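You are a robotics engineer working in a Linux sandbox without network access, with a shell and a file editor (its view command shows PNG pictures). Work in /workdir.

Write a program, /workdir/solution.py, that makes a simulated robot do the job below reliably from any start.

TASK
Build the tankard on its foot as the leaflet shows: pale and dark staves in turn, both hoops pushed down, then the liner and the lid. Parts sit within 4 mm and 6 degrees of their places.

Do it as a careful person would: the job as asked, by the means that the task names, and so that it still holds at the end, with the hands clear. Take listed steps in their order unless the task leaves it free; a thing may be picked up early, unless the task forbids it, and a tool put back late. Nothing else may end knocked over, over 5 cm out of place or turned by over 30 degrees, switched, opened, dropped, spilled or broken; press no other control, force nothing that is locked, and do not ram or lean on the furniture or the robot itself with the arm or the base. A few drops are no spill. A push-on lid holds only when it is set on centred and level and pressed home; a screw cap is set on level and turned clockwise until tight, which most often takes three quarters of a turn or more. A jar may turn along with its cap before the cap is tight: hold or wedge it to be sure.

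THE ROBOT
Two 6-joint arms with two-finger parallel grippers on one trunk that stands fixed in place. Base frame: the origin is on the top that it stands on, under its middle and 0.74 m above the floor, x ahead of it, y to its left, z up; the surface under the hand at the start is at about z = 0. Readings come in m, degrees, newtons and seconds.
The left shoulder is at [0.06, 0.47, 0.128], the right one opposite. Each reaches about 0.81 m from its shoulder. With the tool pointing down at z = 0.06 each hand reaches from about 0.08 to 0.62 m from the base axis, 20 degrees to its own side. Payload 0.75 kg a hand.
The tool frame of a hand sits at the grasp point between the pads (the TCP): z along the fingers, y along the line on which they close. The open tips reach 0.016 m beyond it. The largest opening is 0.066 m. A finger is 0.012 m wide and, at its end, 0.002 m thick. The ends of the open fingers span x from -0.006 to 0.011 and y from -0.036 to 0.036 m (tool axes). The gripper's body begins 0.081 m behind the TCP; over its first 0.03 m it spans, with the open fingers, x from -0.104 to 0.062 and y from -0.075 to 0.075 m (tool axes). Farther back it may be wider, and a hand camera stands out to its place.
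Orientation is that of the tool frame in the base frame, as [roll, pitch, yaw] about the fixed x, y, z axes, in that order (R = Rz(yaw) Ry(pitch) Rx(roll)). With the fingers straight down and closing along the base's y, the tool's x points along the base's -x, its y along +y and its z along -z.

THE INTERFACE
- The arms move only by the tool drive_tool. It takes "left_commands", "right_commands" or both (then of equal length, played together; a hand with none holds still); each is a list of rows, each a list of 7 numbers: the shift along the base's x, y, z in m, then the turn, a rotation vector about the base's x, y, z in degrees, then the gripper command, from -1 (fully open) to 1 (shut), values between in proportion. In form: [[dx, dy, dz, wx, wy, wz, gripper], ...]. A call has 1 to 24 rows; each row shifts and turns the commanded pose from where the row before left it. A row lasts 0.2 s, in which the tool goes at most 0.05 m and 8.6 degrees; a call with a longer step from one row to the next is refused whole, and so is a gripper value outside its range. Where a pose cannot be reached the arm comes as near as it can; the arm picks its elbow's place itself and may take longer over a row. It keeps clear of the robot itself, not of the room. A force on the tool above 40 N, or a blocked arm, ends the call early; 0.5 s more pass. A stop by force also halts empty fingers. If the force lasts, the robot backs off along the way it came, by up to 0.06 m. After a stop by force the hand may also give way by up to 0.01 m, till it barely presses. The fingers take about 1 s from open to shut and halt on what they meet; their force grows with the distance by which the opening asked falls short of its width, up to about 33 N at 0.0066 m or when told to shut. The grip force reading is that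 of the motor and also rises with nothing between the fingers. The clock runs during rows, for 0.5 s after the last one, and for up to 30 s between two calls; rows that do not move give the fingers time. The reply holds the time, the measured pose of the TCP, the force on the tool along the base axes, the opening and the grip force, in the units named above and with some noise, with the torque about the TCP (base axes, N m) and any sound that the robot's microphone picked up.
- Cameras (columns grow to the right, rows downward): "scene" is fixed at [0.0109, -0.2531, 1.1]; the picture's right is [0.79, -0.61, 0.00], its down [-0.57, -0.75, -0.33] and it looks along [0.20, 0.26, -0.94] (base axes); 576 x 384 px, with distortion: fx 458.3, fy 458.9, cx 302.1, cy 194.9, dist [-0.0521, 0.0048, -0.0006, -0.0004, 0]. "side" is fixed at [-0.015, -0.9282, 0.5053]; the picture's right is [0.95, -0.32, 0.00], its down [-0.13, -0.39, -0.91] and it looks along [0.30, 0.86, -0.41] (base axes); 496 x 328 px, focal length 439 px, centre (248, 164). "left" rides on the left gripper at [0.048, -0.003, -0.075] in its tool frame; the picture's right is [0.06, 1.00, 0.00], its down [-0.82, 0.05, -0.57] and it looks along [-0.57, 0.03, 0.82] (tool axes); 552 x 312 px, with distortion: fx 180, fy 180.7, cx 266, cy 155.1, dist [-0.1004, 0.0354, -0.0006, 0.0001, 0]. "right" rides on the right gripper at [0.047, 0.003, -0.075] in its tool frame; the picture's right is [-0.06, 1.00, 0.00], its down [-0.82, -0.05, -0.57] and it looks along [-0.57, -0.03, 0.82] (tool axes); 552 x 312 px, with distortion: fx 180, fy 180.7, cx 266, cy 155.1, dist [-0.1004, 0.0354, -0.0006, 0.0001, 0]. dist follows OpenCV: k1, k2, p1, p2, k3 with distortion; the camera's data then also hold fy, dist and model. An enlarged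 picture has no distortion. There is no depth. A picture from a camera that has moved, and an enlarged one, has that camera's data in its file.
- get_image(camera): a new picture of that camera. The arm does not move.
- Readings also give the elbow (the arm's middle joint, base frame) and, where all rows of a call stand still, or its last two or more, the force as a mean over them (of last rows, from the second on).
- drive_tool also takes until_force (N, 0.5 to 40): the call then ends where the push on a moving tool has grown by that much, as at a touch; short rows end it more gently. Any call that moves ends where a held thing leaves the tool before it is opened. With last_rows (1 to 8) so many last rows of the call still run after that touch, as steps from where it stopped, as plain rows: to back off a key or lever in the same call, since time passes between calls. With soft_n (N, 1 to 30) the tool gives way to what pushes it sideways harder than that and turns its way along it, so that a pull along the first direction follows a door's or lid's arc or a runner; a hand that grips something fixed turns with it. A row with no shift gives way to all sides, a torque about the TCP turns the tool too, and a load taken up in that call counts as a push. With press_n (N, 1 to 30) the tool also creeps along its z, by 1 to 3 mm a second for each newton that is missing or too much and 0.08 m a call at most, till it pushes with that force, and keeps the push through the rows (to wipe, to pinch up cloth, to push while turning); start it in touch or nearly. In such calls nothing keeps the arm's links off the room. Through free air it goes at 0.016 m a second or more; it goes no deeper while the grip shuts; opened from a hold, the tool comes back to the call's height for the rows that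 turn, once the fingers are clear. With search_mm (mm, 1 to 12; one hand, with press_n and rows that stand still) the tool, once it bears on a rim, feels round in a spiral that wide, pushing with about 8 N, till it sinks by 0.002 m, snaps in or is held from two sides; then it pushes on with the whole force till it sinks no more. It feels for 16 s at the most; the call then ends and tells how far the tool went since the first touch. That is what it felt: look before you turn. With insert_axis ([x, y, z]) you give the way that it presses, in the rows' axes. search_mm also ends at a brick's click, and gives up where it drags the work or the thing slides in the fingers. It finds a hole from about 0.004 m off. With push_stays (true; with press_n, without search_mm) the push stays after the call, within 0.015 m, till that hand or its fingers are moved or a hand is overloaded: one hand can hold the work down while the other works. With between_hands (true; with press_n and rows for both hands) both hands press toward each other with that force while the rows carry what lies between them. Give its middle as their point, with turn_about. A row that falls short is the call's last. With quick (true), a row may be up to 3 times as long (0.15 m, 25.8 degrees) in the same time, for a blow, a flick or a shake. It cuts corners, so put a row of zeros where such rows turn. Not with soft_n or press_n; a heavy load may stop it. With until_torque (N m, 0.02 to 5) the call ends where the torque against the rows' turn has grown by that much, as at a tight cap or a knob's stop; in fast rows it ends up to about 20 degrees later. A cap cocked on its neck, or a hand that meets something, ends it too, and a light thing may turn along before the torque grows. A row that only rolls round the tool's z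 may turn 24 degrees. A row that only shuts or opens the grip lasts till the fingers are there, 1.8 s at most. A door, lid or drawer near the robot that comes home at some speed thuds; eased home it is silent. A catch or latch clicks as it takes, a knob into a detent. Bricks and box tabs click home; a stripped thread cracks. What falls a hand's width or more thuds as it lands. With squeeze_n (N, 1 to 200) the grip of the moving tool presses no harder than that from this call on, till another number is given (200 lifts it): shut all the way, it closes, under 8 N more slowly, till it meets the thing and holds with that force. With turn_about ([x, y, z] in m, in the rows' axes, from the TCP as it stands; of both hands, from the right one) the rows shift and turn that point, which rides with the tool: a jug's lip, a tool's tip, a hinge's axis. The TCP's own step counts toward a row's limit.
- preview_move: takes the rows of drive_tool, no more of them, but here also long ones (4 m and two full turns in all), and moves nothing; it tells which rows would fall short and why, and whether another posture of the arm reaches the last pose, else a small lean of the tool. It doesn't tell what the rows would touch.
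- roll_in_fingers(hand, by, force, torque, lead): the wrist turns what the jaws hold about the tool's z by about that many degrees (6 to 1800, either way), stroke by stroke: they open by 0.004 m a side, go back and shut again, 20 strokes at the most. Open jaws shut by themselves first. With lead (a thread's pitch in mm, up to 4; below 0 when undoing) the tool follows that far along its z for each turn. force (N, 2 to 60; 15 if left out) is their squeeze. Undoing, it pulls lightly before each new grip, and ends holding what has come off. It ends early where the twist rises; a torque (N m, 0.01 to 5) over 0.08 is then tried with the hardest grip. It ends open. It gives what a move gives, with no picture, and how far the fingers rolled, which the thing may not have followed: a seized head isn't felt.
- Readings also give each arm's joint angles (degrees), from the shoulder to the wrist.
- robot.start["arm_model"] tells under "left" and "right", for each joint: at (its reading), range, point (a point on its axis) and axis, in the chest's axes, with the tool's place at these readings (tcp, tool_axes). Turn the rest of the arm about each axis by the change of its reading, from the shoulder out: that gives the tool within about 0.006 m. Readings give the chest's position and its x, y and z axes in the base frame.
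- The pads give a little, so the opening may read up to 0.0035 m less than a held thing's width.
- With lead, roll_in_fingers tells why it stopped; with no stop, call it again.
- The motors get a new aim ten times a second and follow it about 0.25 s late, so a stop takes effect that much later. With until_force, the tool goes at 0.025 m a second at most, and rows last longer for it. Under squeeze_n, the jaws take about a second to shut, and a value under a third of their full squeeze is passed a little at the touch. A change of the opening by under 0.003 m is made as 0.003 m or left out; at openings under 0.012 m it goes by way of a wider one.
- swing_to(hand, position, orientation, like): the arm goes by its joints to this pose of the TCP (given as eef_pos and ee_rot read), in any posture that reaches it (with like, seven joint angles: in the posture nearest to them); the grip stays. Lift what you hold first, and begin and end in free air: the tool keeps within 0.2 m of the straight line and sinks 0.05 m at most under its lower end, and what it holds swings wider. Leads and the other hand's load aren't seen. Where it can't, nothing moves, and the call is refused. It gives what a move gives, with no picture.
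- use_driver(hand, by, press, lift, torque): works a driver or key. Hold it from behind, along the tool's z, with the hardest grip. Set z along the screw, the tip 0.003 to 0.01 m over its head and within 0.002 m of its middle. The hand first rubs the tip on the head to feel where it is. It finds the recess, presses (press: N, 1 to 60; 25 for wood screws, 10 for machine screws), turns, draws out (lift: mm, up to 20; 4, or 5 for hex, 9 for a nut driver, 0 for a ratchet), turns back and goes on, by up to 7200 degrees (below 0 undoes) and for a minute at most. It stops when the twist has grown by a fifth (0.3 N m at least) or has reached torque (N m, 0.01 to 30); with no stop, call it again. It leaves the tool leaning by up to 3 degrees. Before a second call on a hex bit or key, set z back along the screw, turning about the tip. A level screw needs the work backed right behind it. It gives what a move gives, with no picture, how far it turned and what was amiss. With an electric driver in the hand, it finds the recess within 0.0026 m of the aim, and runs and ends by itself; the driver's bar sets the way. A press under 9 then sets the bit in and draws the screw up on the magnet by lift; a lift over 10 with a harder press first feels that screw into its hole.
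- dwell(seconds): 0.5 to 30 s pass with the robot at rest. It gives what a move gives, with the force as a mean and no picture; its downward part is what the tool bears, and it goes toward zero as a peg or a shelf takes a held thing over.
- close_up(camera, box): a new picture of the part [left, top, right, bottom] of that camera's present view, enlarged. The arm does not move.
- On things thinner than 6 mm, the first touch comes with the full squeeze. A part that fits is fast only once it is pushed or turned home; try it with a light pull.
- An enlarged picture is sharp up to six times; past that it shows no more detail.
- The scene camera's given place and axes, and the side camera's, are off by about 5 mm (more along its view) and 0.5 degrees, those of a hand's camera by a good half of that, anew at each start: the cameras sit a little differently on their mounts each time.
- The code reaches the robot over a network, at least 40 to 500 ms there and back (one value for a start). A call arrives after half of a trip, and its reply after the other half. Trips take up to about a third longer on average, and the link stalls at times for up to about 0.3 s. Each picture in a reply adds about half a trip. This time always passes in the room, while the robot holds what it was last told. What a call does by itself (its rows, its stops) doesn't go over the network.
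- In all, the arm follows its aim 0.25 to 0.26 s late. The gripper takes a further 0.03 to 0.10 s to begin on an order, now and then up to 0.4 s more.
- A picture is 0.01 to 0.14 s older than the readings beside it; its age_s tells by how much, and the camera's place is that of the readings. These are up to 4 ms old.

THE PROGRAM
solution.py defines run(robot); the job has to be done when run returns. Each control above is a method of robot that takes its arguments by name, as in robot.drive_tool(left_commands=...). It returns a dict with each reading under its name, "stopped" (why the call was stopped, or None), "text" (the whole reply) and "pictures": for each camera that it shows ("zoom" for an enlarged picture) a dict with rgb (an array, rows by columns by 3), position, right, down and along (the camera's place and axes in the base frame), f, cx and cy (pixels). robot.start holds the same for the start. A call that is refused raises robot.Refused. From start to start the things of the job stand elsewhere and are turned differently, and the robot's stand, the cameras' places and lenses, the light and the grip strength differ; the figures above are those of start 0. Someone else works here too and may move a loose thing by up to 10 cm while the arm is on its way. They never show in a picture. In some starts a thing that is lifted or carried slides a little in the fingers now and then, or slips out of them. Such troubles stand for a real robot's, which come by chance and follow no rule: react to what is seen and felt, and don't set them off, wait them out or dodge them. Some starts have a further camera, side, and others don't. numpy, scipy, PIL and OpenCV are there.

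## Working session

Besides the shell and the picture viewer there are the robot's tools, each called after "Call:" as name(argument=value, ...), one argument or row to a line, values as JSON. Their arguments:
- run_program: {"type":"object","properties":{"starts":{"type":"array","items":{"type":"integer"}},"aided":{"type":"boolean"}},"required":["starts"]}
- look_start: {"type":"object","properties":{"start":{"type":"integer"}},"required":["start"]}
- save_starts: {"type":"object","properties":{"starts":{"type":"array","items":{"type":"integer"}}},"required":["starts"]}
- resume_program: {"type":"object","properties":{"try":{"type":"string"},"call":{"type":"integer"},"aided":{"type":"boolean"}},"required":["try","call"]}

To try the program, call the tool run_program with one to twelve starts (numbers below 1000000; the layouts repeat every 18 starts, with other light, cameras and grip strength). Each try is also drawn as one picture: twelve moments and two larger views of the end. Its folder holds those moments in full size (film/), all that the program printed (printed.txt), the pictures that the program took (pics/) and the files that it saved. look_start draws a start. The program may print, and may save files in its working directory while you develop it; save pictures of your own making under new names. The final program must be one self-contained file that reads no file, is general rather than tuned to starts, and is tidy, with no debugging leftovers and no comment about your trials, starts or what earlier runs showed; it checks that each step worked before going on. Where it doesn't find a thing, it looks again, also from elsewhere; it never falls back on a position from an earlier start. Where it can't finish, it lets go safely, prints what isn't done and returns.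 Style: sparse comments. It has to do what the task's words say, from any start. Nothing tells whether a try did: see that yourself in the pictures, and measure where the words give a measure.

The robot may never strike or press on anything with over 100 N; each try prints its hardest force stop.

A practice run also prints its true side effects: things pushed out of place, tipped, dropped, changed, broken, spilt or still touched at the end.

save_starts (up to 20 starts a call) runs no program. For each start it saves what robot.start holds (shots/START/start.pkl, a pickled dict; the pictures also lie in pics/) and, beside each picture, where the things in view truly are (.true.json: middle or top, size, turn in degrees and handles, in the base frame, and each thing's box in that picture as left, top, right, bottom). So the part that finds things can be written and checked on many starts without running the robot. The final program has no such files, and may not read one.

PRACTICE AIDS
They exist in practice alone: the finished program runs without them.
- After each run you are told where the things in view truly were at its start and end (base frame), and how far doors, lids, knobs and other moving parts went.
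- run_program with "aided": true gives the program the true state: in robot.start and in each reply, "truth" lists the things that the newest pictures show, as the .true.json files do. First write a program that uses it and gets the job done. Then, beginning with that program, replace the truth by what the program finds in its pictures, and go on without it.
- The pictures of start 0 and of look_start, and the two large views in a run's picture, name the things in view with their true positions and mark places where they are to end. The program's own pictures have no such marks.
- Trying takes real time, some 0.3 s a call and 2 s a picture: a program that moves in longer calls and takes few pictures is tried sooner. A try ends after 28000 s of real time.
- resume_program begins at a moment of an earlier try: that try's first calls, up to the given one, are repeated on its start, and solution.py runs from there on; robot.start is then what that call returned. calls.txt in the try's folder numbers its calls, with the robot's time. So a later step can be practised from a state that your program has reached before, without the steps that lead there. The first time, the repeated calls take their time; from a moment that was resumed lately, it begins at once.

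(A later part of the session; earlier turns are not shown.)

```bash
cd /workdir && ls && wc -l src/*.py
```

```text
ba.pkl
ba.py
ba2.pkl
ba2.py
cal0.py
dev_tail.py
e1.py
e10.py
e11.py
e12.py
e2.py
e3.py
e4.py
e5.py
e6.py
e7.py
e8.py
e9.py
ed.py
exp_head.py
fing.py
fr.py
fr2.py
hh.pkl
hh2.pkl
kin.py
lead.pkl
lib.py
logpics.py
mk.sh
mkr.sh
mont.py
p1.py
p2.py
p3.py
pics
runs
sfit.py
shape.py
shots
solution.py
src
src_023
src_024
src_027
src_old
st.sh
start0
t1.py
t10.py
t11.py
t12.py
t13.py
t14.py
t15.py
t16.py
t17.py
t18.py
t19.py
t2.py
t20.py
t21.py
t22.py
t23.py
t24.py
t25.py
t26.py
t27.py
t28.py
t29.py
t3.py
t30.py
t31.py
t32.py
t33.py
t34.py
t4.py
t5.py
t6.py
t7.py
t8.py
t9.py
v
vis.py
  109 src/a_math.py
  214 src/b_vision.py
   97 src/c_jig.py
   54 src/c_parts.py
   86 src/c_shapes.py
   68 src/c_spot.py
   58 src/c_task.py
  374 src/d_arm.py
   94 src/e_bench.py
  263 src/f_job.py
  108 src/g_staves.py
  271 src/h_parts.py
 1796 total
```

```bash
cd /workdir && cat src/a_math.py src/b_vision.py
```

```text
"""Builds the stave tankard on its foot with two arms.

All planning is done in the frame of the jig (origin on the bench under the
middle of the foot). The hand cameras measure where each hand truly is by
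fitting the jig's edges, and a filter turns that into a calibration of the arm.
"""
import contextlib
import itertools
from types import SimpleNamespace

import cv2
import numpy as np
from scipy.ndimage import gaussian_filter1d
from scipy.spatial import ConvexHull
from scipy.spatial.transform import Rotation

rad = np.radians
deg = np.degrees
norm = np.linalg.norm
UP = np.array([0.0, 0.0, 1.0])
DOWN = np.diag([-1.0, 1.0, -1.0])


class Trouble(Exception):
    """A step did not work."""


class Lost(Trouble):
    """A thing is not where it was thought to be."""


# ---------------------------------------------------------------- geometry

def turn(v):
    return cv2.Rodrigues(np.asarray(v, float))[0]


def turn_of(R):
    v = 0.5 * np.array([R[2, 1] - R[1, 2], R[0, 2] - R[2, 0], R[1, 0] - R[0, 1]])
    s, c = norm(v), 0.5 * (np.trace(R) - 1)
    if c < -0.9:
        return Rotation.from_matrix(R).as_rotvec()
    return v * (np.arctan2(s, c) / s if s > 1e-9 else 1.0)


def rx(a):
    c, s = np.cos(a), np.sin(a)
    return np.array([[1, 0, 0], [0, c, -s], [0, s, c]])


def ry(a):
    c, s = np.cos(a), np.sin(a)
    return np.array([[c, 0, s], [0, 1, 0], [-s, 0, c]])


def rz(a):
    c, s = np.cos(a), np.sin(a)
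    return np.array([[c, -s, 0], [s, c, 0], [0, 0, 1]])


def pose(p=(0, 0, 0), R=np.eye(3)):
    T = np.eye(4)
    T[:3, :3], T[:3, 3] = R, p
    return T


def inv(T):
    return pose(-T[:3, :3].T @ T[:3, 3], T[:3, :3].T)


def apply(T, P):
    return np.asarray(P, float) @ T[:3, :3].T + T[:3, 3]


def twist(x):
    return pose(x[:3], turn(x[3:]))


def twist_of(T):
    return np.r_[T[:3, 3], turn_of(T[:3, :3])]


def moved(T, d):
    return pose(T[:3, 3] + d, T[:3, :3])


def raised(T, dz):
    return moved(T, UP * dz)


def unit(v):
    v = np.asarray(v, float)
    return v / (norm(v, axis=-1, keepdims=True) + 1e-12)


def wrap(a):
    return (a + np.pi) % (2 * np.pi) - np.pi


def polar(r, a, z=0.0):
    return np.array([r * np.cos(a), r * np.sin(a), z])


def lean(T):
    return np.arccos(np.clip(T[2, 2], -1, 1))


def heading(T):
    return np.arctan2(T[1, 0], T[0, 0])


# ------------------------------------------------------------------ vision

class View:
    """One picture with its lens. Points are given in the camera's frame."""

    def __init__(self, picture):
        self.rgb = np.asarray(picture["rgb"]).astype(np.float32)
        self.f = np.array([picture["f"], picture.get("fy", picture["f"])], float)
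        self.c = np.array([picture["cx"], picture["cy"]], float) - 0.5
        self.dist = np.asarray(picture.get("dist", np.zeros(5)), float)
        self.size = np.array(self.rgb.shape[1::-1])
        u, _, v = np.linalg.svd(np.array([picture[k] for k in ("right", "down", "along")]).T)
        self.told = pose(picture["position"], u @ v)

    def pixels(self, X):
        xy = X[..., :2] / np.maximum(X[..., 2:], 1e-3)
        if self.dist.any():
            xy = np.clip(xy, -3, 3)
            x, y = xy[..., 0], xy[..., 1]
            k1, k2, p1, p2 = self.dist[:4]
            r = x * x + y * y
            k = 1 + k1 * r + k2 * r * r
            xy = np.stack([x * k + 2 * p1 * x * y + p2 * (r + 2 * x * x),
                           y * k + p1 * (r + 2 * y * y) + 2 * p2 * x * y], -1)
        return xy * self.f + self.c

    def shows(self, X, border=3):
        uv = self.pixels(X)
        return (X[..., 2] > 0.02) & np.all((uv > border) & (uv < self.size - 1 - border), -1)

    def colours(self, uv, image=None):
        uv = np.clip(uv, -5, 5000).astype(np.float32)
        flat = uv.reshape(-1, uv.shape[-2], 2)
        out = cv2.remap(self.rgb if image is None else image, flat[..., 0], flat[..., 1],
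                        cv2.INTER_LINEAR, borderMode=cv2.BORDER_REPLICATE)
        return out.reshape(uv.shape[:-1] + out.shape[2:])


def greenness(rgb):
    return (rgb[..., 1] - rgb[..., 0]) / (rgb[..., 1] + rgb[..., 0] + 20)


# What changes across an edge, from its inner side to its outer side.
ANY, GREEN_INSIDE, GREEN_OUTSIDE, DARK_INSIDE, DARK_OUTSIDE = range(5)
CONTRAST = np.array([[0, 0, 0], [1, -1, 0], [-1, 1, 0], [1, 0, 0], [-1, 0, 0]], np.float32)


def line(a, b, n, kind=ANY):
    """Edge samples, as rows of point, direction and kind; the inside lies to the left."""
    a, b = np.asarray(a, float), np.asarray(b, float)
    s = (np.arange(n)[:, None] + 0.5) / n
    return np.c_[a + s * (b - a), np.tile(unit(b - a), (n, 1)), np.full(n, kind)]


def circle(r, z, n, kind=ANY):
    a = np.arange(n) * 2 * np.pi / n
    c, s = np.cos(a), np.sin(a)
    return np.c_[r * c, r * s, np.full(n, z), -s, c, np.zeros(n), np.full(n, kind)]


def placed(T, edges):
    return np.c_[apply(T, edges[:, :3]), edges[:, 3:6] @ T[:3, :3].T, edges[:, 6]]


def solid(T, corners):
    """The convex hull of some points of a thing at T, as a test of which points it hides from an eye."""
    planes = np.unique(ConvexHull(corners).equations.round(7), axis=0) @ inv(T)

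    def hides(P, eye):
        rate = (P - eye) @ planes[:, :3].T
        t = -(planes[:, :3] @ eye + planes[:, 3]) / np.where(np.abs(rate) < 1e-9, 1e-9, rate)
        return np.where(rate < 0, t, 0).max(1).clip(0) < np.where(rate < 0, 1, t).min(1).clip(None, 1)
    return hides


def unhidden(edges, eye, solids, T=np.eye(4)):
    """Those edges of a thing at T that lie behind none of the solids."""
    for hides in solids:
        edges = edges[~hides(apply(T, edges[:, :3]), apply(T, eye))]
    return edges


def find_edges(view, T, edges, reach):
    """Looks across each model edge for the nearest strong one in the picture."""
    X = apply(T, edges[:, :3])
    uv = view.pixels(X)
    along = unit(view.pixels(X + 1e-4 * edges[:, 3:6] @ T[:3, :3].T) - uv)
    across = np.c_[-along[:, 1], along[:, 0]]
    s = np.arange(-reach - 3, reach + 3.01, 0.5)
    spots = uv[:, None] + s[:, None] * across[:, None]
    strip = sum(view.colours(spots + o * along[:, None]) for o in (-1, 0, 1)) / 3
    slope = 2 * gaussian_filter1d(strip, 1.5, axis=1, order=1)
    kind = edges[:, 6].astype(int)
    power = np.where((kind == ANY)[:, None], norm(slope, axis=2) / 1.5, (slope * CONTRAST[kind][:, None]).sum(2))
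    peak = np.zeros_like(power)
    peak[:, 6:-6] = power[:, 6:-6] * (power[:, 6:-6] >= np.maximum(power[:, 5:-7], power[:, 7:-5]))
    green = greenness(strip) > 0.025
    peak *= np.where((kind == GREEN_INSIDE)[:, None], np.roll(green, 5, 1), True)
    peak *= np.where((kind == GREEN_OUTSIDE)[:, None], np.roll(green, -5, 1), True)
    k = (np.sqrt(np.maximum(peak, 0)) * np.exp(-0.5 * (s / reach) ** 2)).argmax(1).clip(1, len(s) - 2)
    i = np.arange(len(k))
    a, b, c = power[i, k - 1], power[i, k], power[i, k + 1]
    offset = s[k] + 0.25 * np.clip((a - c) / np.minimum(a - 2 * b + c, -1e-6), -1, 1)
    return uv + offset[:, None] * across, across, peak[i, k] > 3.0


class Fit:
    """Pose T of a thing in the camera's frame, fitted to its edges.

    model(eye) gives the edges that can be seen from eye. spread is the prior's
    covariance in the thing's own frame.
    """

    def __init__(self, views, model, T, spread, reaches, start=None):
        prior = np.linalg.inv(spread)
        x = np.zeros(6) if start is None else twist_of(inv(T) @ start)
        self.T, self.cov = T @ twist(x), np.linalg.inv(prior)
        self.count, self.share, self.info, self.x = 0, 0.0, np.zeros((6, 6)), x
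        for reach in reaches:
            edges = model(inv(self.T)[:3, 3])
            found, total = [], 0
            for view in views:
                seen = edges[view.shows(apply(self.T, edges[:, :3]))]
                if len(seen):
                    uv, across, ok = find_edges(view, self.T, seen, reach)
                    found.append((view, seen[ok, :3], uv[ok], across[ok]))
                    total += len(seen)
            if not sum(len(f[1]) for f in found):
                self.count, self.share = 0, 0.0
                return

            def misses(y):
                M = T @ twist(y)
                return np.concatenate([((v.pixels(apply(M, P)) - uv) * n).sum(1) for v, P, uv, n in found])

            for scale in np.maximum(0.35, reach * np.array([0.4, 0.25, 0.15, 0.12])):
                r = misses(x)
                J = np.stack([(misses(x + d) - r) / 1e-5 for d in np.eye(6) * 1e-5], 1)
                w = 1 / (1 + (r / scale / 2) ** 2) ** 2 / (1.5 * scale) ** 2
                self.info = J.T @ (J * w[:, None])
                x = x - np.linalg.solve(self.info + prior, J.T @ (w * r) + prior @ x)
            self.T, self.cov = T @ twist(x), np.linalg.inv(self.info + prior)
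            self.count = int((np.abs(misses(x)) < 0.8).sum())
            self.share = self.count / total
        self.x = x


def spread_of(shifts, turns, frame=np.eye(4)):
    """Covariance of a pose from deviations in m and degrees, given in a frame that is fixed to the thing."""
    A = np.kron(np.eye(2), frame[:3, :3])
    A[:3, 3:] = np.cross(frame[:3, 3], frame[:3, :3].T).T
    return A @ np.diag(np.r_[np.broadcast_to(shifts, 3), rad(np.broadcast_to(turns, 3))] ** 2) @ A.T


def twists(X):
    M = np.tile(np.eye(4), (len(X), 1, 1))
    M[:, :3, :3], M[:, :3, 3] = Rotation.from_rotvec(X[:, 3:]).as_matrix(), X[:, :3]
    return M


def contrast(views, edges, poses, gap):
    """For each pose, how strongly the pictures change across the edges."""
    total = 0
    for view in views:
        turned = poses[:, :3, :3].transpose(0, 2, 1)
        X = edges[:, :3] @ turned + poses[:, None, :3, 3]
        uv = view.pixels(X)
        across = unit(view.pixels(X + 1e-4 * edges[:, 3:6] @ turned) - uv)[..., ::-1] * [-gap, gap]
        step = view.colours(uv + across) - view.colours(uv - across)
        kind = edges[:, 6].astype(int)
        power = np.where(kind == ANY, norm(step, axis=2) / 1.5, (step * CONTRAST[kind]).sum(2))
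        total = total + (np.tanh(power / 35) * view.shows(X)).mean(1)
    return total


def roam(score, spread, rng, draws=700):
    """Ever better guesses at the step with the highest score, drawn from ever less of the spread."""
    X = np.zeros((1, 6))
    for k in range(4):
        X = X[rng.integers(len(X), size=draws)] + 0.45 ** k * rng.multivariate_normal(np.zeros(6), spread, draws)
        X = X[np.argsort(-score(twists(X), k))[:25]]
        yield k, twist(X[0])


def search(views, model, T, spread):
    """A Fit that looks all over the prior, from coarse to fine."""
    rng, prior = np.random.default_rng(0), np.linalg.inv(spread)
    edges, fits = model(inv(T)[:3, 3])[::2], [Fit(views, model, T, spread, (6, 4, 2.5, 2))]
    if len(edges) < 8:
        return fits[0]
    uv = [views[0].pixels(apply(T @ M, edges[:, :3])) for M in twists(rng.multivariate_normal(np.zeros(6), spread, 40))]
    blur = np.median(norm(uv - np.mean(uv, 0), axis=2))
    reaches = [r for r in (20, 13, 8) if r < 1.2 * blur] + [5, 3, 2]
    fits.append(Fit(views, model, T, spread, reaches))
    for _ in range(3):
        for k, step in roam(lambda steps, k: contrast(views, edges, T @ steps, max(2, 0.4 * blur * 0.55 ** k)), spread, rng):
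            fits.append(Fit(views, model, T, spread, reaches[min(k, len(reaches) - 3):], T @ step))
        best = max(fits, key=lambda f: f.count - 0.5 * f.x @ prior @ f.x)
        if not 0.2 < best.share < 0.72:
            break
    return best


def fuse(fits, spread):
    """One step from the prior pose that suits fits from several cameras, none of them trusted too far."""
    prior = np.linalg.inv(spread)
    info, pull = prior, np.zeros(6)
    for fit in fits:
        depth = np.r_[0.03 * inv(fit.T)[:3, 3], 0, 0, 0]
        soften = np.linalg.inv(9 * np.eye(6) + fit.info @ (fit.doubt + np.outer(depth, depth)))
        info, pull = info + soften @ fit.info, pull + soften @ (fit.info + prior) @ fit.x
    return twist(np.linalg.solve(info, pull))
```

```bash
cd /workdir && cat src/c_jig.py src/c_parts.py src/c_shapes.py src/c_spot.py src/c_task.py
```

```text
# ----------------------------------------------------------------- the jig

PLATE_HALF, PLATE_TOP = 0.0698, 0.008
RACK_X, RACK_Y, RACK_HALF, RACK_TOP = 0.005, 0.145, (0.1448, 0.0179), 0.0197
FOOT_RADIUS, RIM_RADIUS, RIM_TOP = 0.0562, 0.0482, 0.0233
BOSS_RADIUS, BOSS_TOP = 0.0345, 0.0241
STAND, STAND_RADIUS, STAND_SHOULDER, STAND_TOP = np.array([-0.035, -0.262, 0]), 0.0493, 0.059, 0.07


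def block_outline(middle, half, top, eye, pitch):
    corners = np.array([[-1, -1], [1, -1], [1, 1], [-1, 1]]) * half + middle
    out = []
    for a, b in zip(corners, np.roll(corners, -1, 0)):
        faces_eye = (b - a)[1] * (eye[0] - a[0]) - (b - a)[0] * (eye[1] - a[1]) > 0
        z = 0.0012 if faces_eye else top
        out.append(line([*a, z], [*b, z], round(norm(b - a) / pitch), GREEN_INSIDE))
    return np.vstack(out)


def foot_edges(eye):
    rim = circle(FOOT_RADIUS, RIM_TOP, 60, GREEN_OUTSIDE)
    side = line([BOSS_RADIUS, -0.007, BOSS_TOP], [BOSS_RADIUS, 0.007, BOSS_TOP], 4, DARK_OUTSIDE)
    return np.vstack([rim[(rim[:, :2] * (eye[:2] - rim[:, :2])).sum(1) < -0.0003], circle(RIM_RADIUS, RIM_TOP, 48, DARK_INSIDE)]
                     + [placed(pose(R=rz(rad(30 * k))), side) for k in range(12)])


def jig_edges(eye):
    racks = [block_outline([RACK_X, y], RACK_HALF, RACK_TOP, eye, 0.005) for y in (RACK_Y, -RACK_Y)]
    return np.vstack([block_outline([0, 0], PLATE_HALF, PLATE_TOP, eye, 0.005), foot_edges(eye), *racks])


def jig_patches(margin):
    """Points on the jig's green tops, and points on what is not green beside them."""
    x, y = [g.ravel() for g in np.mgrid[-0.2:0.201:0.008, -0.2:0.201:0.008]]
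    rack = np.maximum(np.abs(x - RACK_X) - RACK_HALF[0], np.abs(np.abs(y) - RACK_Y) - RACK_HALF[1])
    plate = np.maximum(np.maximum(np.abs(x), np.abs(y)) - PLATE_HALF, FOOT_RADIUS - np.hypot(x, y))
    gap = np.minimum(rack, plate)
    P = np.c_[x, y, np.where(rack < plate, RACK_TOP, PLATE_TOP)]
    return P[gap < -0.001], P[(gap > 0.005) & (gap < margin)]


def jig_scores(view, poses):
    """How well the green in the picture matches the jig at each of these poses in the camera's frame."""
    green = cv2.GaussianBlur(np.clip(greenness(view.rgb) / 0.05, 0, 1), (0, 0), 1.5)
    inside, outside = jig_patches(0.02)
    P = np.vstack([inside, outside])
    weight = np.r_[np.full(len(inside), 1 / len(inside)), np.full(len(outside), -1 / len(outside))]
    out = []
    for chunk in np.array_split(np.array(poses), len(poses) // 200 + 1):
        X = P @ chunk[:, :3, :3].transpose(0, 2, 1) + chunk[:, None, :3, 3]
        out.append((view.colours(view.pixels(X), green) * view.shows(X, 0)) @ weight)
    return np.concatenate(out)


def find_jig(view):
    """The jig's x, y and heading in the base frame from a picture, and how well it matched."""
    to_camera = inv(view.told)
    best = np.array([0.33, 0.0, 0.0])
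    for span, step in (((0.2, 0.2, 0.2), (0.016, 0.016, 0.1)), ((0.016, 0.016, 0.06), (0.004, 0.004, 0.02))):
        grid = best + np.array(list(itertools.product(*[np.arange(-a, a + 1e-6, d) for a, d in zip(span, step)])))
        scores = jig_scores(view, [to_camera @ pose([x, y, 0], rz(a)) for x, y, a in grid])
        best = grid[scores.argmax()]
    return best, scores.max()


# The fingertips' outline in the tool's frame.
TIP_Z, TIP_X, OPEN = 0.016, 0.0035, 0.066
TIPS, NIB = np.array([TIP_X, 0, TIP_Z]), np.array([-0.0014, 0, TIP_Z])


def finger_edges(eye):
    near, far, w = 0.0085, -0.0014, OPEN / 2
    one = np.vstack([line([far, w, TIP_Z], [near, w, TIP_Z], 8, DARK_INSIDE),
                     line([far - 0.0037, w, -0.006], [far - 0.0003, w, 0.014], 10, DARK_INSIDE),
                     line([near, w + 0.0032, 0.015], [near, w + 0.0185, 0.002], 10, DARK_INSIDE)])
    return np.vstack([one * [1, 1, 1, -1, -1, -1, 1], one * [1, -1, 1, 1, -1, 1, 1]])


def finger_corners(width, side, length=0.097):
    s = np.array([0, length]).repeat(4)
    x, back = np.tile([-1, 1], 4), np.tile([0, 0, 1, 1], 2)
    return np.c_[TIP_X + x * (0.005 + 0.28 * s), side * (width / 2 + 0.02 * s + back * (0.002 + 0.33 * s)), TIP_Z - s]


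def between(corners, pairs, n):
    return np.vstack([np.linspace(corners[a], corners[b], n) for a, b in pairs])


def hand_points(width):
    """Points on the outside of the hand, in the tool's frame."""
    fingers = [between(finger_corners(width, s), [(k, k + 4) for k in range(4)], 7) for s in (1, -1)]
    body = [[x, y, -0.081] for x in np.linspace(-0.104, 0.062, 7) for y in np.linspace(-0.075, 0.075, 6)]
    camera = [[x, y, z] for x, z in ((0.036, -0.066), (0.07, -0.058), (0.085, -0.08)) for y in (-0.025, 0, 0.025)]
    wrist = [polar(0.055, a, -0.2) for a in np.arange(6) * np.pi / 3]
    return np.vstack(fingers + [body, camera, wrist])


# --------------------------------------------------------------- the parts

SLOT_RADIUS, GROOVE_FLOOR, RACK_STAVE = 0.0348, 0.008, (0.138, 0.004)
STAVE_LENGTH, STAVE_HALF, TOP_TAPER = 0.125, 0.0092, 0.0006
# A stave's frame lies under the middle of its flat inner face, with x outward.
# Its three sections: thickness, from, to.
STAVE_SECTIONS = ((0.013, 0.002, 0.036), (0.011, 0.036, 0.096), (0.009, 0.096, 0.119))


def stave_point(thickness, angle, z):
    return polar(SLOT_RADIUS + thickness, angle, z) - [SLOT_RADIUS, 0, 0]


STAVE_CORE = np.array([stave_point(t, a, z) for a in (-0.25, 0.25) for t, z in
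                       ((0.0015, 0), (0.012, 0), (0.0085, 0.118), (0.006, 0.1247), (0.002, 0.1247))])


def rack_place(side, k):
    return pose([RACK_X + (k - 2.5) * 0.045, side * RACK_STAVE[0], RACK_STAVE[1]], rz(side * np.pi / 2))


def slot_place(angle):
    return pose(polar(SLOT_RADIUS, rad(angle), GROOVE_FLOOR), rz(rad(angle)))


def stave_edges(eye):
    half, top, out = rad(15), STAVE_LENGTH, []
    sight = eye[:2] + [SLOT_RADIUS, 0]
    facing = np.arctan2(sight[1], sight[0])
    for s in (1, -1):
        def across(inner, outer, z, n):
            return line(stave_point(inner, s * half, z), stave_point(outer, s * half, z), n)

        def upright(thickness, angle, low, high):
            return line(stave_point(thickness, angle, low + 0.002), stave_point(thickness, angle, high - 0.001),
                        int((high - low) / 0.004))

        side = np.sin(s * facing - half) > 0
        if side or eye[0] < 0:
            out.append(upright(0.0012, s * half, 0.002, 0.119))
        for thickness, low, high in STAVE_SECTIONS:
            graze = np.arccos(min(1, (SLOT_RADIUS + thickness) / norm(sight)))
            if side or abs(wrap(s * half - facing)) < graze:
                out.append(upright(thickness, s * half, low, high))
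            elif abs(wrap(facing + s * graze)) < half:
                out.append(upright(thickness, facing + s * graze, low, high))
        if side:
            out += [across(0.0025, 0.012, 0.002, 12), across(0.0116, 0.0124, 0.036, 4), across(0.0095, 0.01, 0.096, 4)]
        out.append(across(0.0025, 0.0058, top, 8) - [0, s * TOP_TAPER, 0, 0, 0, 0, 0])
    rim = [stave_point(0.0064, a, top) for a in np.linspace(-0.22, 0.22, 5)]
    out += [line(a, b, 2) for a, b in zip(rim, rim[1:])] + [line([0.0006, -0.008, top], [0.0006, 0.008, top], 8)]
    return np.vstack(out)


class Profile:
    """A counterclockwise outline in mm in the x-z plane, turned about z or, given a half width, drawn out along y."""
    CELL, LOW = 0.0005, np.array([-0.1, -0.1])

    def __init__(self, outline, kind, half=None):
        self.corners, self.kind, self.half = np.array(outline) / 1000, kind, half
        self.sides = np.roll(self.corners, -1, 0) - self.corners
        self.normals = unit(self.sides[:, ::-1] * [1, -1])
        self.raster = np.zeros((500, 500), np.uint8)
        cv2.fillPoly(self.raster, [np.round((self.corners - self.LOW) / self.CELL).astype(np.int32)], 1)
        self.raster = cv2.erode(self.raster, np.ones((3, 3), np.uint8))
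        rows = []
        for (x, z), (dx, dz), before, after in zip(self.corners, self.sides, np.roll(self.normals, 1, 0), self.normals):
            convex = before[0] * after[1] > before[1] * after[0]
            before, after = np.insert(before, 1, 0), np.insert(after, 1, 0)
            if half:
                n = int(np.hypot(dx, dz) / 0.002)
                rows += [np.r_[e, after, 0, s, 0] for s in (1, -1)
                         for e in line([x, s * half, z], [x + dx, s * half, z + dz], n, kind)]
                rows += [np.r_[e, before, after] for e in line([x, -half, z], [x, half, z], 6 * convex, kind)]
            elif convex and x > 0:
                turns = [rz(a) for a in np.linspace(0, 2 * np.pi, int(x / 0.0005), endpoint=False)]
                rows += [np.r_[R @ [x, 0, z], R[:, 1], kind, R @ before, R @ after] for R in turns]
        self.rows = np.array(rows)

    def holds(self, P):
        x = P[..., 0] if self.half else np.hypot(P[..., 0], P[..., 1])
        i, j = (np.round((v + 0.1) / self.CELL).astype(int).clip(0, 499) for v in (P[..., 2], x))
        return (self.raster[i, j] > 0) & (np.abs(P[..., 1]) < (self.half or 1) - self.CELL)

    def outline(self, eye):
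        """The edges at which the surface turns away from the eye, with the body to their left."""
        first, second, sight = self.rows[:, 7:10], self.rows[:, 10:], eye - self.rows[:, :3]
        turning = (first * sight).sum(1) * (second * sight).sum(1) < 0
        edges, outward = [self.rows[turning, :7]], [(first + second)[turning]]
        for (r, z), (dr, dz) in zip(self.corners, self.sides):
            graze = (r + dr / dz * (eye[2] - z)) / norm(eye[:2]) if dz > 0.003 and not self.half else 1
            for a in np.arctan2(eye[1], eye[0]) + np.array([1, -1]) * np.arccos(graze) if abs(graze) < 1 else ():
                edges.append(line(polar(r, a, z), polar(r + dr, a, z + dz), int(dz / 0.003), self.kind))
                outward.append(np.tile(polar(dz, a, -dr), (len(edges[-1]), 1)))
        edges = np.vstack(edges)
        edges[:, 3:6] *= np.sign((np.cross(edges[:, 3:6], eye - edges[:, :3]) * np.vstack(outward)).sum(1))[:, None]
        return edges


class Shape:
    def __init__(self, *profiles, creases=np.zeros((0, 7))):
        self.profiles, self.creases = profiles, creases
        points = np.vstack([p.rows[:, :3] for p in profiles])
        self.points = points[np.unique(np.round(points / 0.012), axis=0, return_index=True)[1]]
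        self.middle, self.top = (points.min(0) + points.max(0)) / 2, UP * points[:, 2].max()
        self.size = norm(points - self.middle, axis=1).max()

    def hides(self, P, eye):
        way = unit(eye - P)
        nearest = ((self.middle - P) * way).sum(1, keepdims=True)
        near = norm(P + nearest * way - self.middle, axis=1) < self.size
        reach = (nearest[near] + np.arange(-self.size, self.size, 0.002)).clip(0.003)
        out = np.zeros(len(P), bool)
        out[near] = np.any([p.holds(P[near, None] + way[near, None] * reach[..., None]).any(1) for p in self.profiles], 0)
        return out

    def solid(self, T):
        return lambda P, eye: self.hides(apply(inv(T), P), apply(inv(T), eye))

    def edges(self, eye):
        edges = np.vstack([p.outline(eye) for p in self.profiles] + [self.creases])
        return edges[~self.hides(edges[:, :3], eye)]


def band(inner, outer):
    return Profile([(inner, 0.2), (inner + 0.4, -0.2), (outer - 0.4, -0.2), (outer, 0.2), (outer, 15.8), (outer - 0.4, 16.2),
                    (inner + 0.4, 16.2), (inner, 15.8)], ANY)


PLAIN = Shape(band(47.2, 49.3))
HANDLED = Shape(band(45.2, 47.3),
                Profile([(47, 3.1), (70.7, 3.1), (76.2, -2.4), (76.2, -36.2), (70.6, -41.8), (53.4, -41.8), (53.4, -53.7),
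                         (76.2, -53.7), (89, -40.9), (89, 3.5), (78, 14.5), (47, 14.5)], ANY, 0.0077))
LINER = Shape(Profile([(0, 0), (31, 0), (34, 8), (34, 126), (33, 127), (32, 127), (31, 126), (31, 4), (0, 4)], ANY),
              creases=circle(0.031, 0.1262, 60))
LID = Shape(Profile([(0, 0), (27, 0), (29.5, 8), (39, 8), (39, 14), (8.6, 14), (8.6, 25), (12, 28), (12, 40), (9, 43), (0, 43)], ANY))
STAVE = SimpleNamespace(edges=stave_edges, solid=lambda T: solid(T, STAVE_CORE),
                        points=between(STAVE_CORE, [(0, 4), (1, 2), (5, 9), (6, 7)], 8))


# ----------------------------------------------------- spotting loose parts

BRASS, WALNUT, STEEL = range(3)


def tints(rgb):
    """How much each pixel looks like brass, dark wood and steel."""
    r, g, b = np.moveaxis(np.log(cv2.GaussianBlur(rgb, (0, 0), 0.6) + 12), -1, 0)
    warm = (r - g > 0.1) & (g - b > 0.1)
    yellow = 2 * g - r - b
    yellow = yellow - (np.median(yellow[warm]) if warm.any() else 0)
    steel = (0.3 - (r - b)) / 0.25 * (r < np.log(240))
    brass = (yellow - cv2.medianBlur(yellow, 5).clip(None, 0)) * (cv2.erode(r - g, np.ones((5, 5))) > -0.02)
    brass = cv2.dilate(brass, np.ones((2, 2)))
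    return np.dstack([(brass - 0.05) / 0.22, (-yellow - 0.03) / 0.15 * (r - g > 0.15), steel]).clip(0, 1).astype(np.float32)


def patch(tint, inside, *beside):
    """Points that should show a tint, and groups of points beside them that should not."""
    return tint, [np.asarray(points)[:, :3] for points in (inside, *beside)]


def quarters(r, z):
    return np.split(circle(r, z, 16), 4)


def ring_patch(r):
    return patch(BRASS, np.vstack([circle(r, z, 24) for z in (0.004, 0.012)]), circle(0.015, 0.008, 8), *quarters(r + 0.022, 0.008))


def disc_patch(tint, r, z):
    return patch(tint, np.vstack([circle(r * k, z, 12) for k in (0.45, 0.85)]), *quarters(r + 0.014, z))


def spot(view, camera, clear, free, part):
    """The likeliest poses of a part at rest, the best first.

    clear tells which points of the camera's frame are not hidden, free where on the bench a part may lie.
    """
    image, cell, rim = tints(view.rgb), 0.004, 35
    x, y = np.mgrid[-0.55:0.42:cell, -0.68:0.68:cell]
    layers = {}

    def layer(k):
        if k not in layers:
            X = apply(inv(camera), np.dstack([x, y, np.full(x.shape, k * cell)]))
            shown = (view.shows(X, 0) & clear(X))[..., None].astype(np.float32)
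            layers[k] = np.moveaxis(np.dstack([view.colours(view.pixels(X), image) * shown, shown]), -1, 0).copy()
        return layers[k]

    def mean(points, channel):
        return sum(layer(k)[channel, rim + i:i - rim, rim + j:j - rim] for i, j, k in np.round(points / cell).astype(int)) / len(points)

    def score(T, tint, groups):
        inside, *beside = [apply(T, points) for points in groups]
        return (mean(inside, tint) - np.max([mean(points, tint) for points in beside], 0)).clip(0) ** (1 / len(part.patches))

    places, out = np.dstack([x, y, 0 * x])[rim:-rim, rim:-rim], []
    for rests in part.rests:
        scores = np.array([np.prod([score(T, *p) for p in part.patches], 0) for T in rests])
        best = scores.max(0) * (norm(places - STAND, axis=2) < 0.012 if rests[0][2, 3] > 0.055 else free(places))
        for _ in range(3):
            i, j = np.unravel_index(best.argmax(), best.shape)
            out.append((best[i, j], moved(rests[scores[:, i, j].argmax()], places[i, j])))
            best[max(0, i - 10):i + 10, max(0, j - 10):j + 10] = 0
    return [T for score, T in sorted(out, key=lambda found: -found[0])[:4] if score > 0.12]


# ------------------------------------------------- how the parts are handled

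def pinch(middle, depth, azimuth, tilt):
    """The tool with its shut tips some depth past a point. Its camera is on the side of azimuth, and it leans that way."""
    R = rz(rad(azimuth + 180)) @ DOWN @ ry(-rad(tilt))
    return pose(middle + depth * R[:, 2] - R @ TIPS, R)


def way_out(T):
    return unit(UP - T[:3, 2])


def clear_of(T):
    return moved(T, way_out(T) * 0.036)


def wall_grasps(radius, top, bite, most, places=(0,)):
    return [(tilt, pinch(polar(radius, rad(a), top), bite / np.cos(rad(tilt)), a + azimuth, tilt))
            for a in places for azimuth in (90, -90) for tilt in range(0, most + 1, 5)]


def headings(step, T=np.eye(4)):
    return [pose(R=rz(rad(a))) @ T for a in range(0, 360, step)]


MOST_OFF, MOST_TILT = 0.004, rad(6)
STAVE_TOP = GROOVE_FLOOR + STAVE_LENGTH
LINER_TOP = BOSS_TOP + 0.127
HANDLE_BAR = np.array([[56, 0, 9], [66, 0, 9], [76, 0, 6], [82, 0, -4], [82, 0, -18], [82, 0, -32], [74, 0, -46], [62, 0, -48]]) / 1000
HANDLE_CORNER, HANDLE_LYING = np.array([0.08, 0, 0]), pose(UP * 0.0222, ry(rad(-28)))
ROUND, AS_IS = headings(15), [np.eye(4)]

# For each part: how it looks and may lie, its grasps with their costs, the turns that leave it the same,
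# the opening before a grasp and the width in it, its place, at which height and how far it has to enter,
# how far it is pressed past its place, and the radius and height at which it can be pushed.
PARTS = {
    "plain hoop": SimpleNamespace(
        shape=PLAIN, side=1, patches=[ring_patch(0.0478)], rests=[AS_IS],
        grasps=wall_grasps(0.0478, 0.016, 0.0095, 30), same=ROUND, opening=0.028, width=0.003,
        home=pose(UP * (GROOVE_FLOOR + 0.036)), mouth=STAVE_TOP, depth=0.0015, rim=(0.0468, 0.016)),
    "handle hoop": SimpleNamespace(
        shape=HANDLED, side=-1,
        patches=[ring_patch(0.0458), patch(WALNUT, HANDLE_BAR, np.vstack([HANDLE_BAR + [0, y, 0] for y in (-0.03, 0.03)]))],
        rests=[headings(10, T) for T in (HANDLE_LYING, pose(UP * 0.016, rx(np.pi)), pose(UP * 0.061))],
        grasps=[(abs(tilt - 15), pinch([0.08, 0, 0.003], 0.009, 0, tilt)) for tilt in range(5, 56, 5)],
        same=AS_IS, opening=0.04, width=0.0155,
        home=pose(UP * (GROOVE_FLOOR + 0.096), rz(rad(-90))), mouth=STAVE_TOP, depth=0.004, press=0.0, rim=(0.0455, 0.016)),
    "liner": SimpleNamespace(
        shape=LINER, side=1, patches=[disc_patch(STEEL, 0.033, 0.127)], rests=[AS_IS],
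        grasps=wall_grasps(0.0325, 0.127, 0.0125, 45), same=ROUND, opening=0.026, width=0.003,
        home=pose(UP * BOSS_TOP), mouth=STAVE_TOP, depth=0.005, press=0.004, rim=(0.029, 0.127)),
    "lid": SimpleNamespace(
        shape=LID, side=-1, patches=[disc_patch(WALNUT, 0.039, 0.012)], rests=[AS_IS],
        grasps=[(tilt, pinch([0, 0, 0.034], 0.009, 0, tilt)) for tilt in range(0, 36, 5)], same=ROUND, opening=0.05, width=0.023,
        home=pose(UP * (LINER_TOP - 0.008)), mouth=LINER_TOP, depth=0.003, press=0.003, rim=(0.028, 0.014)),
}
```

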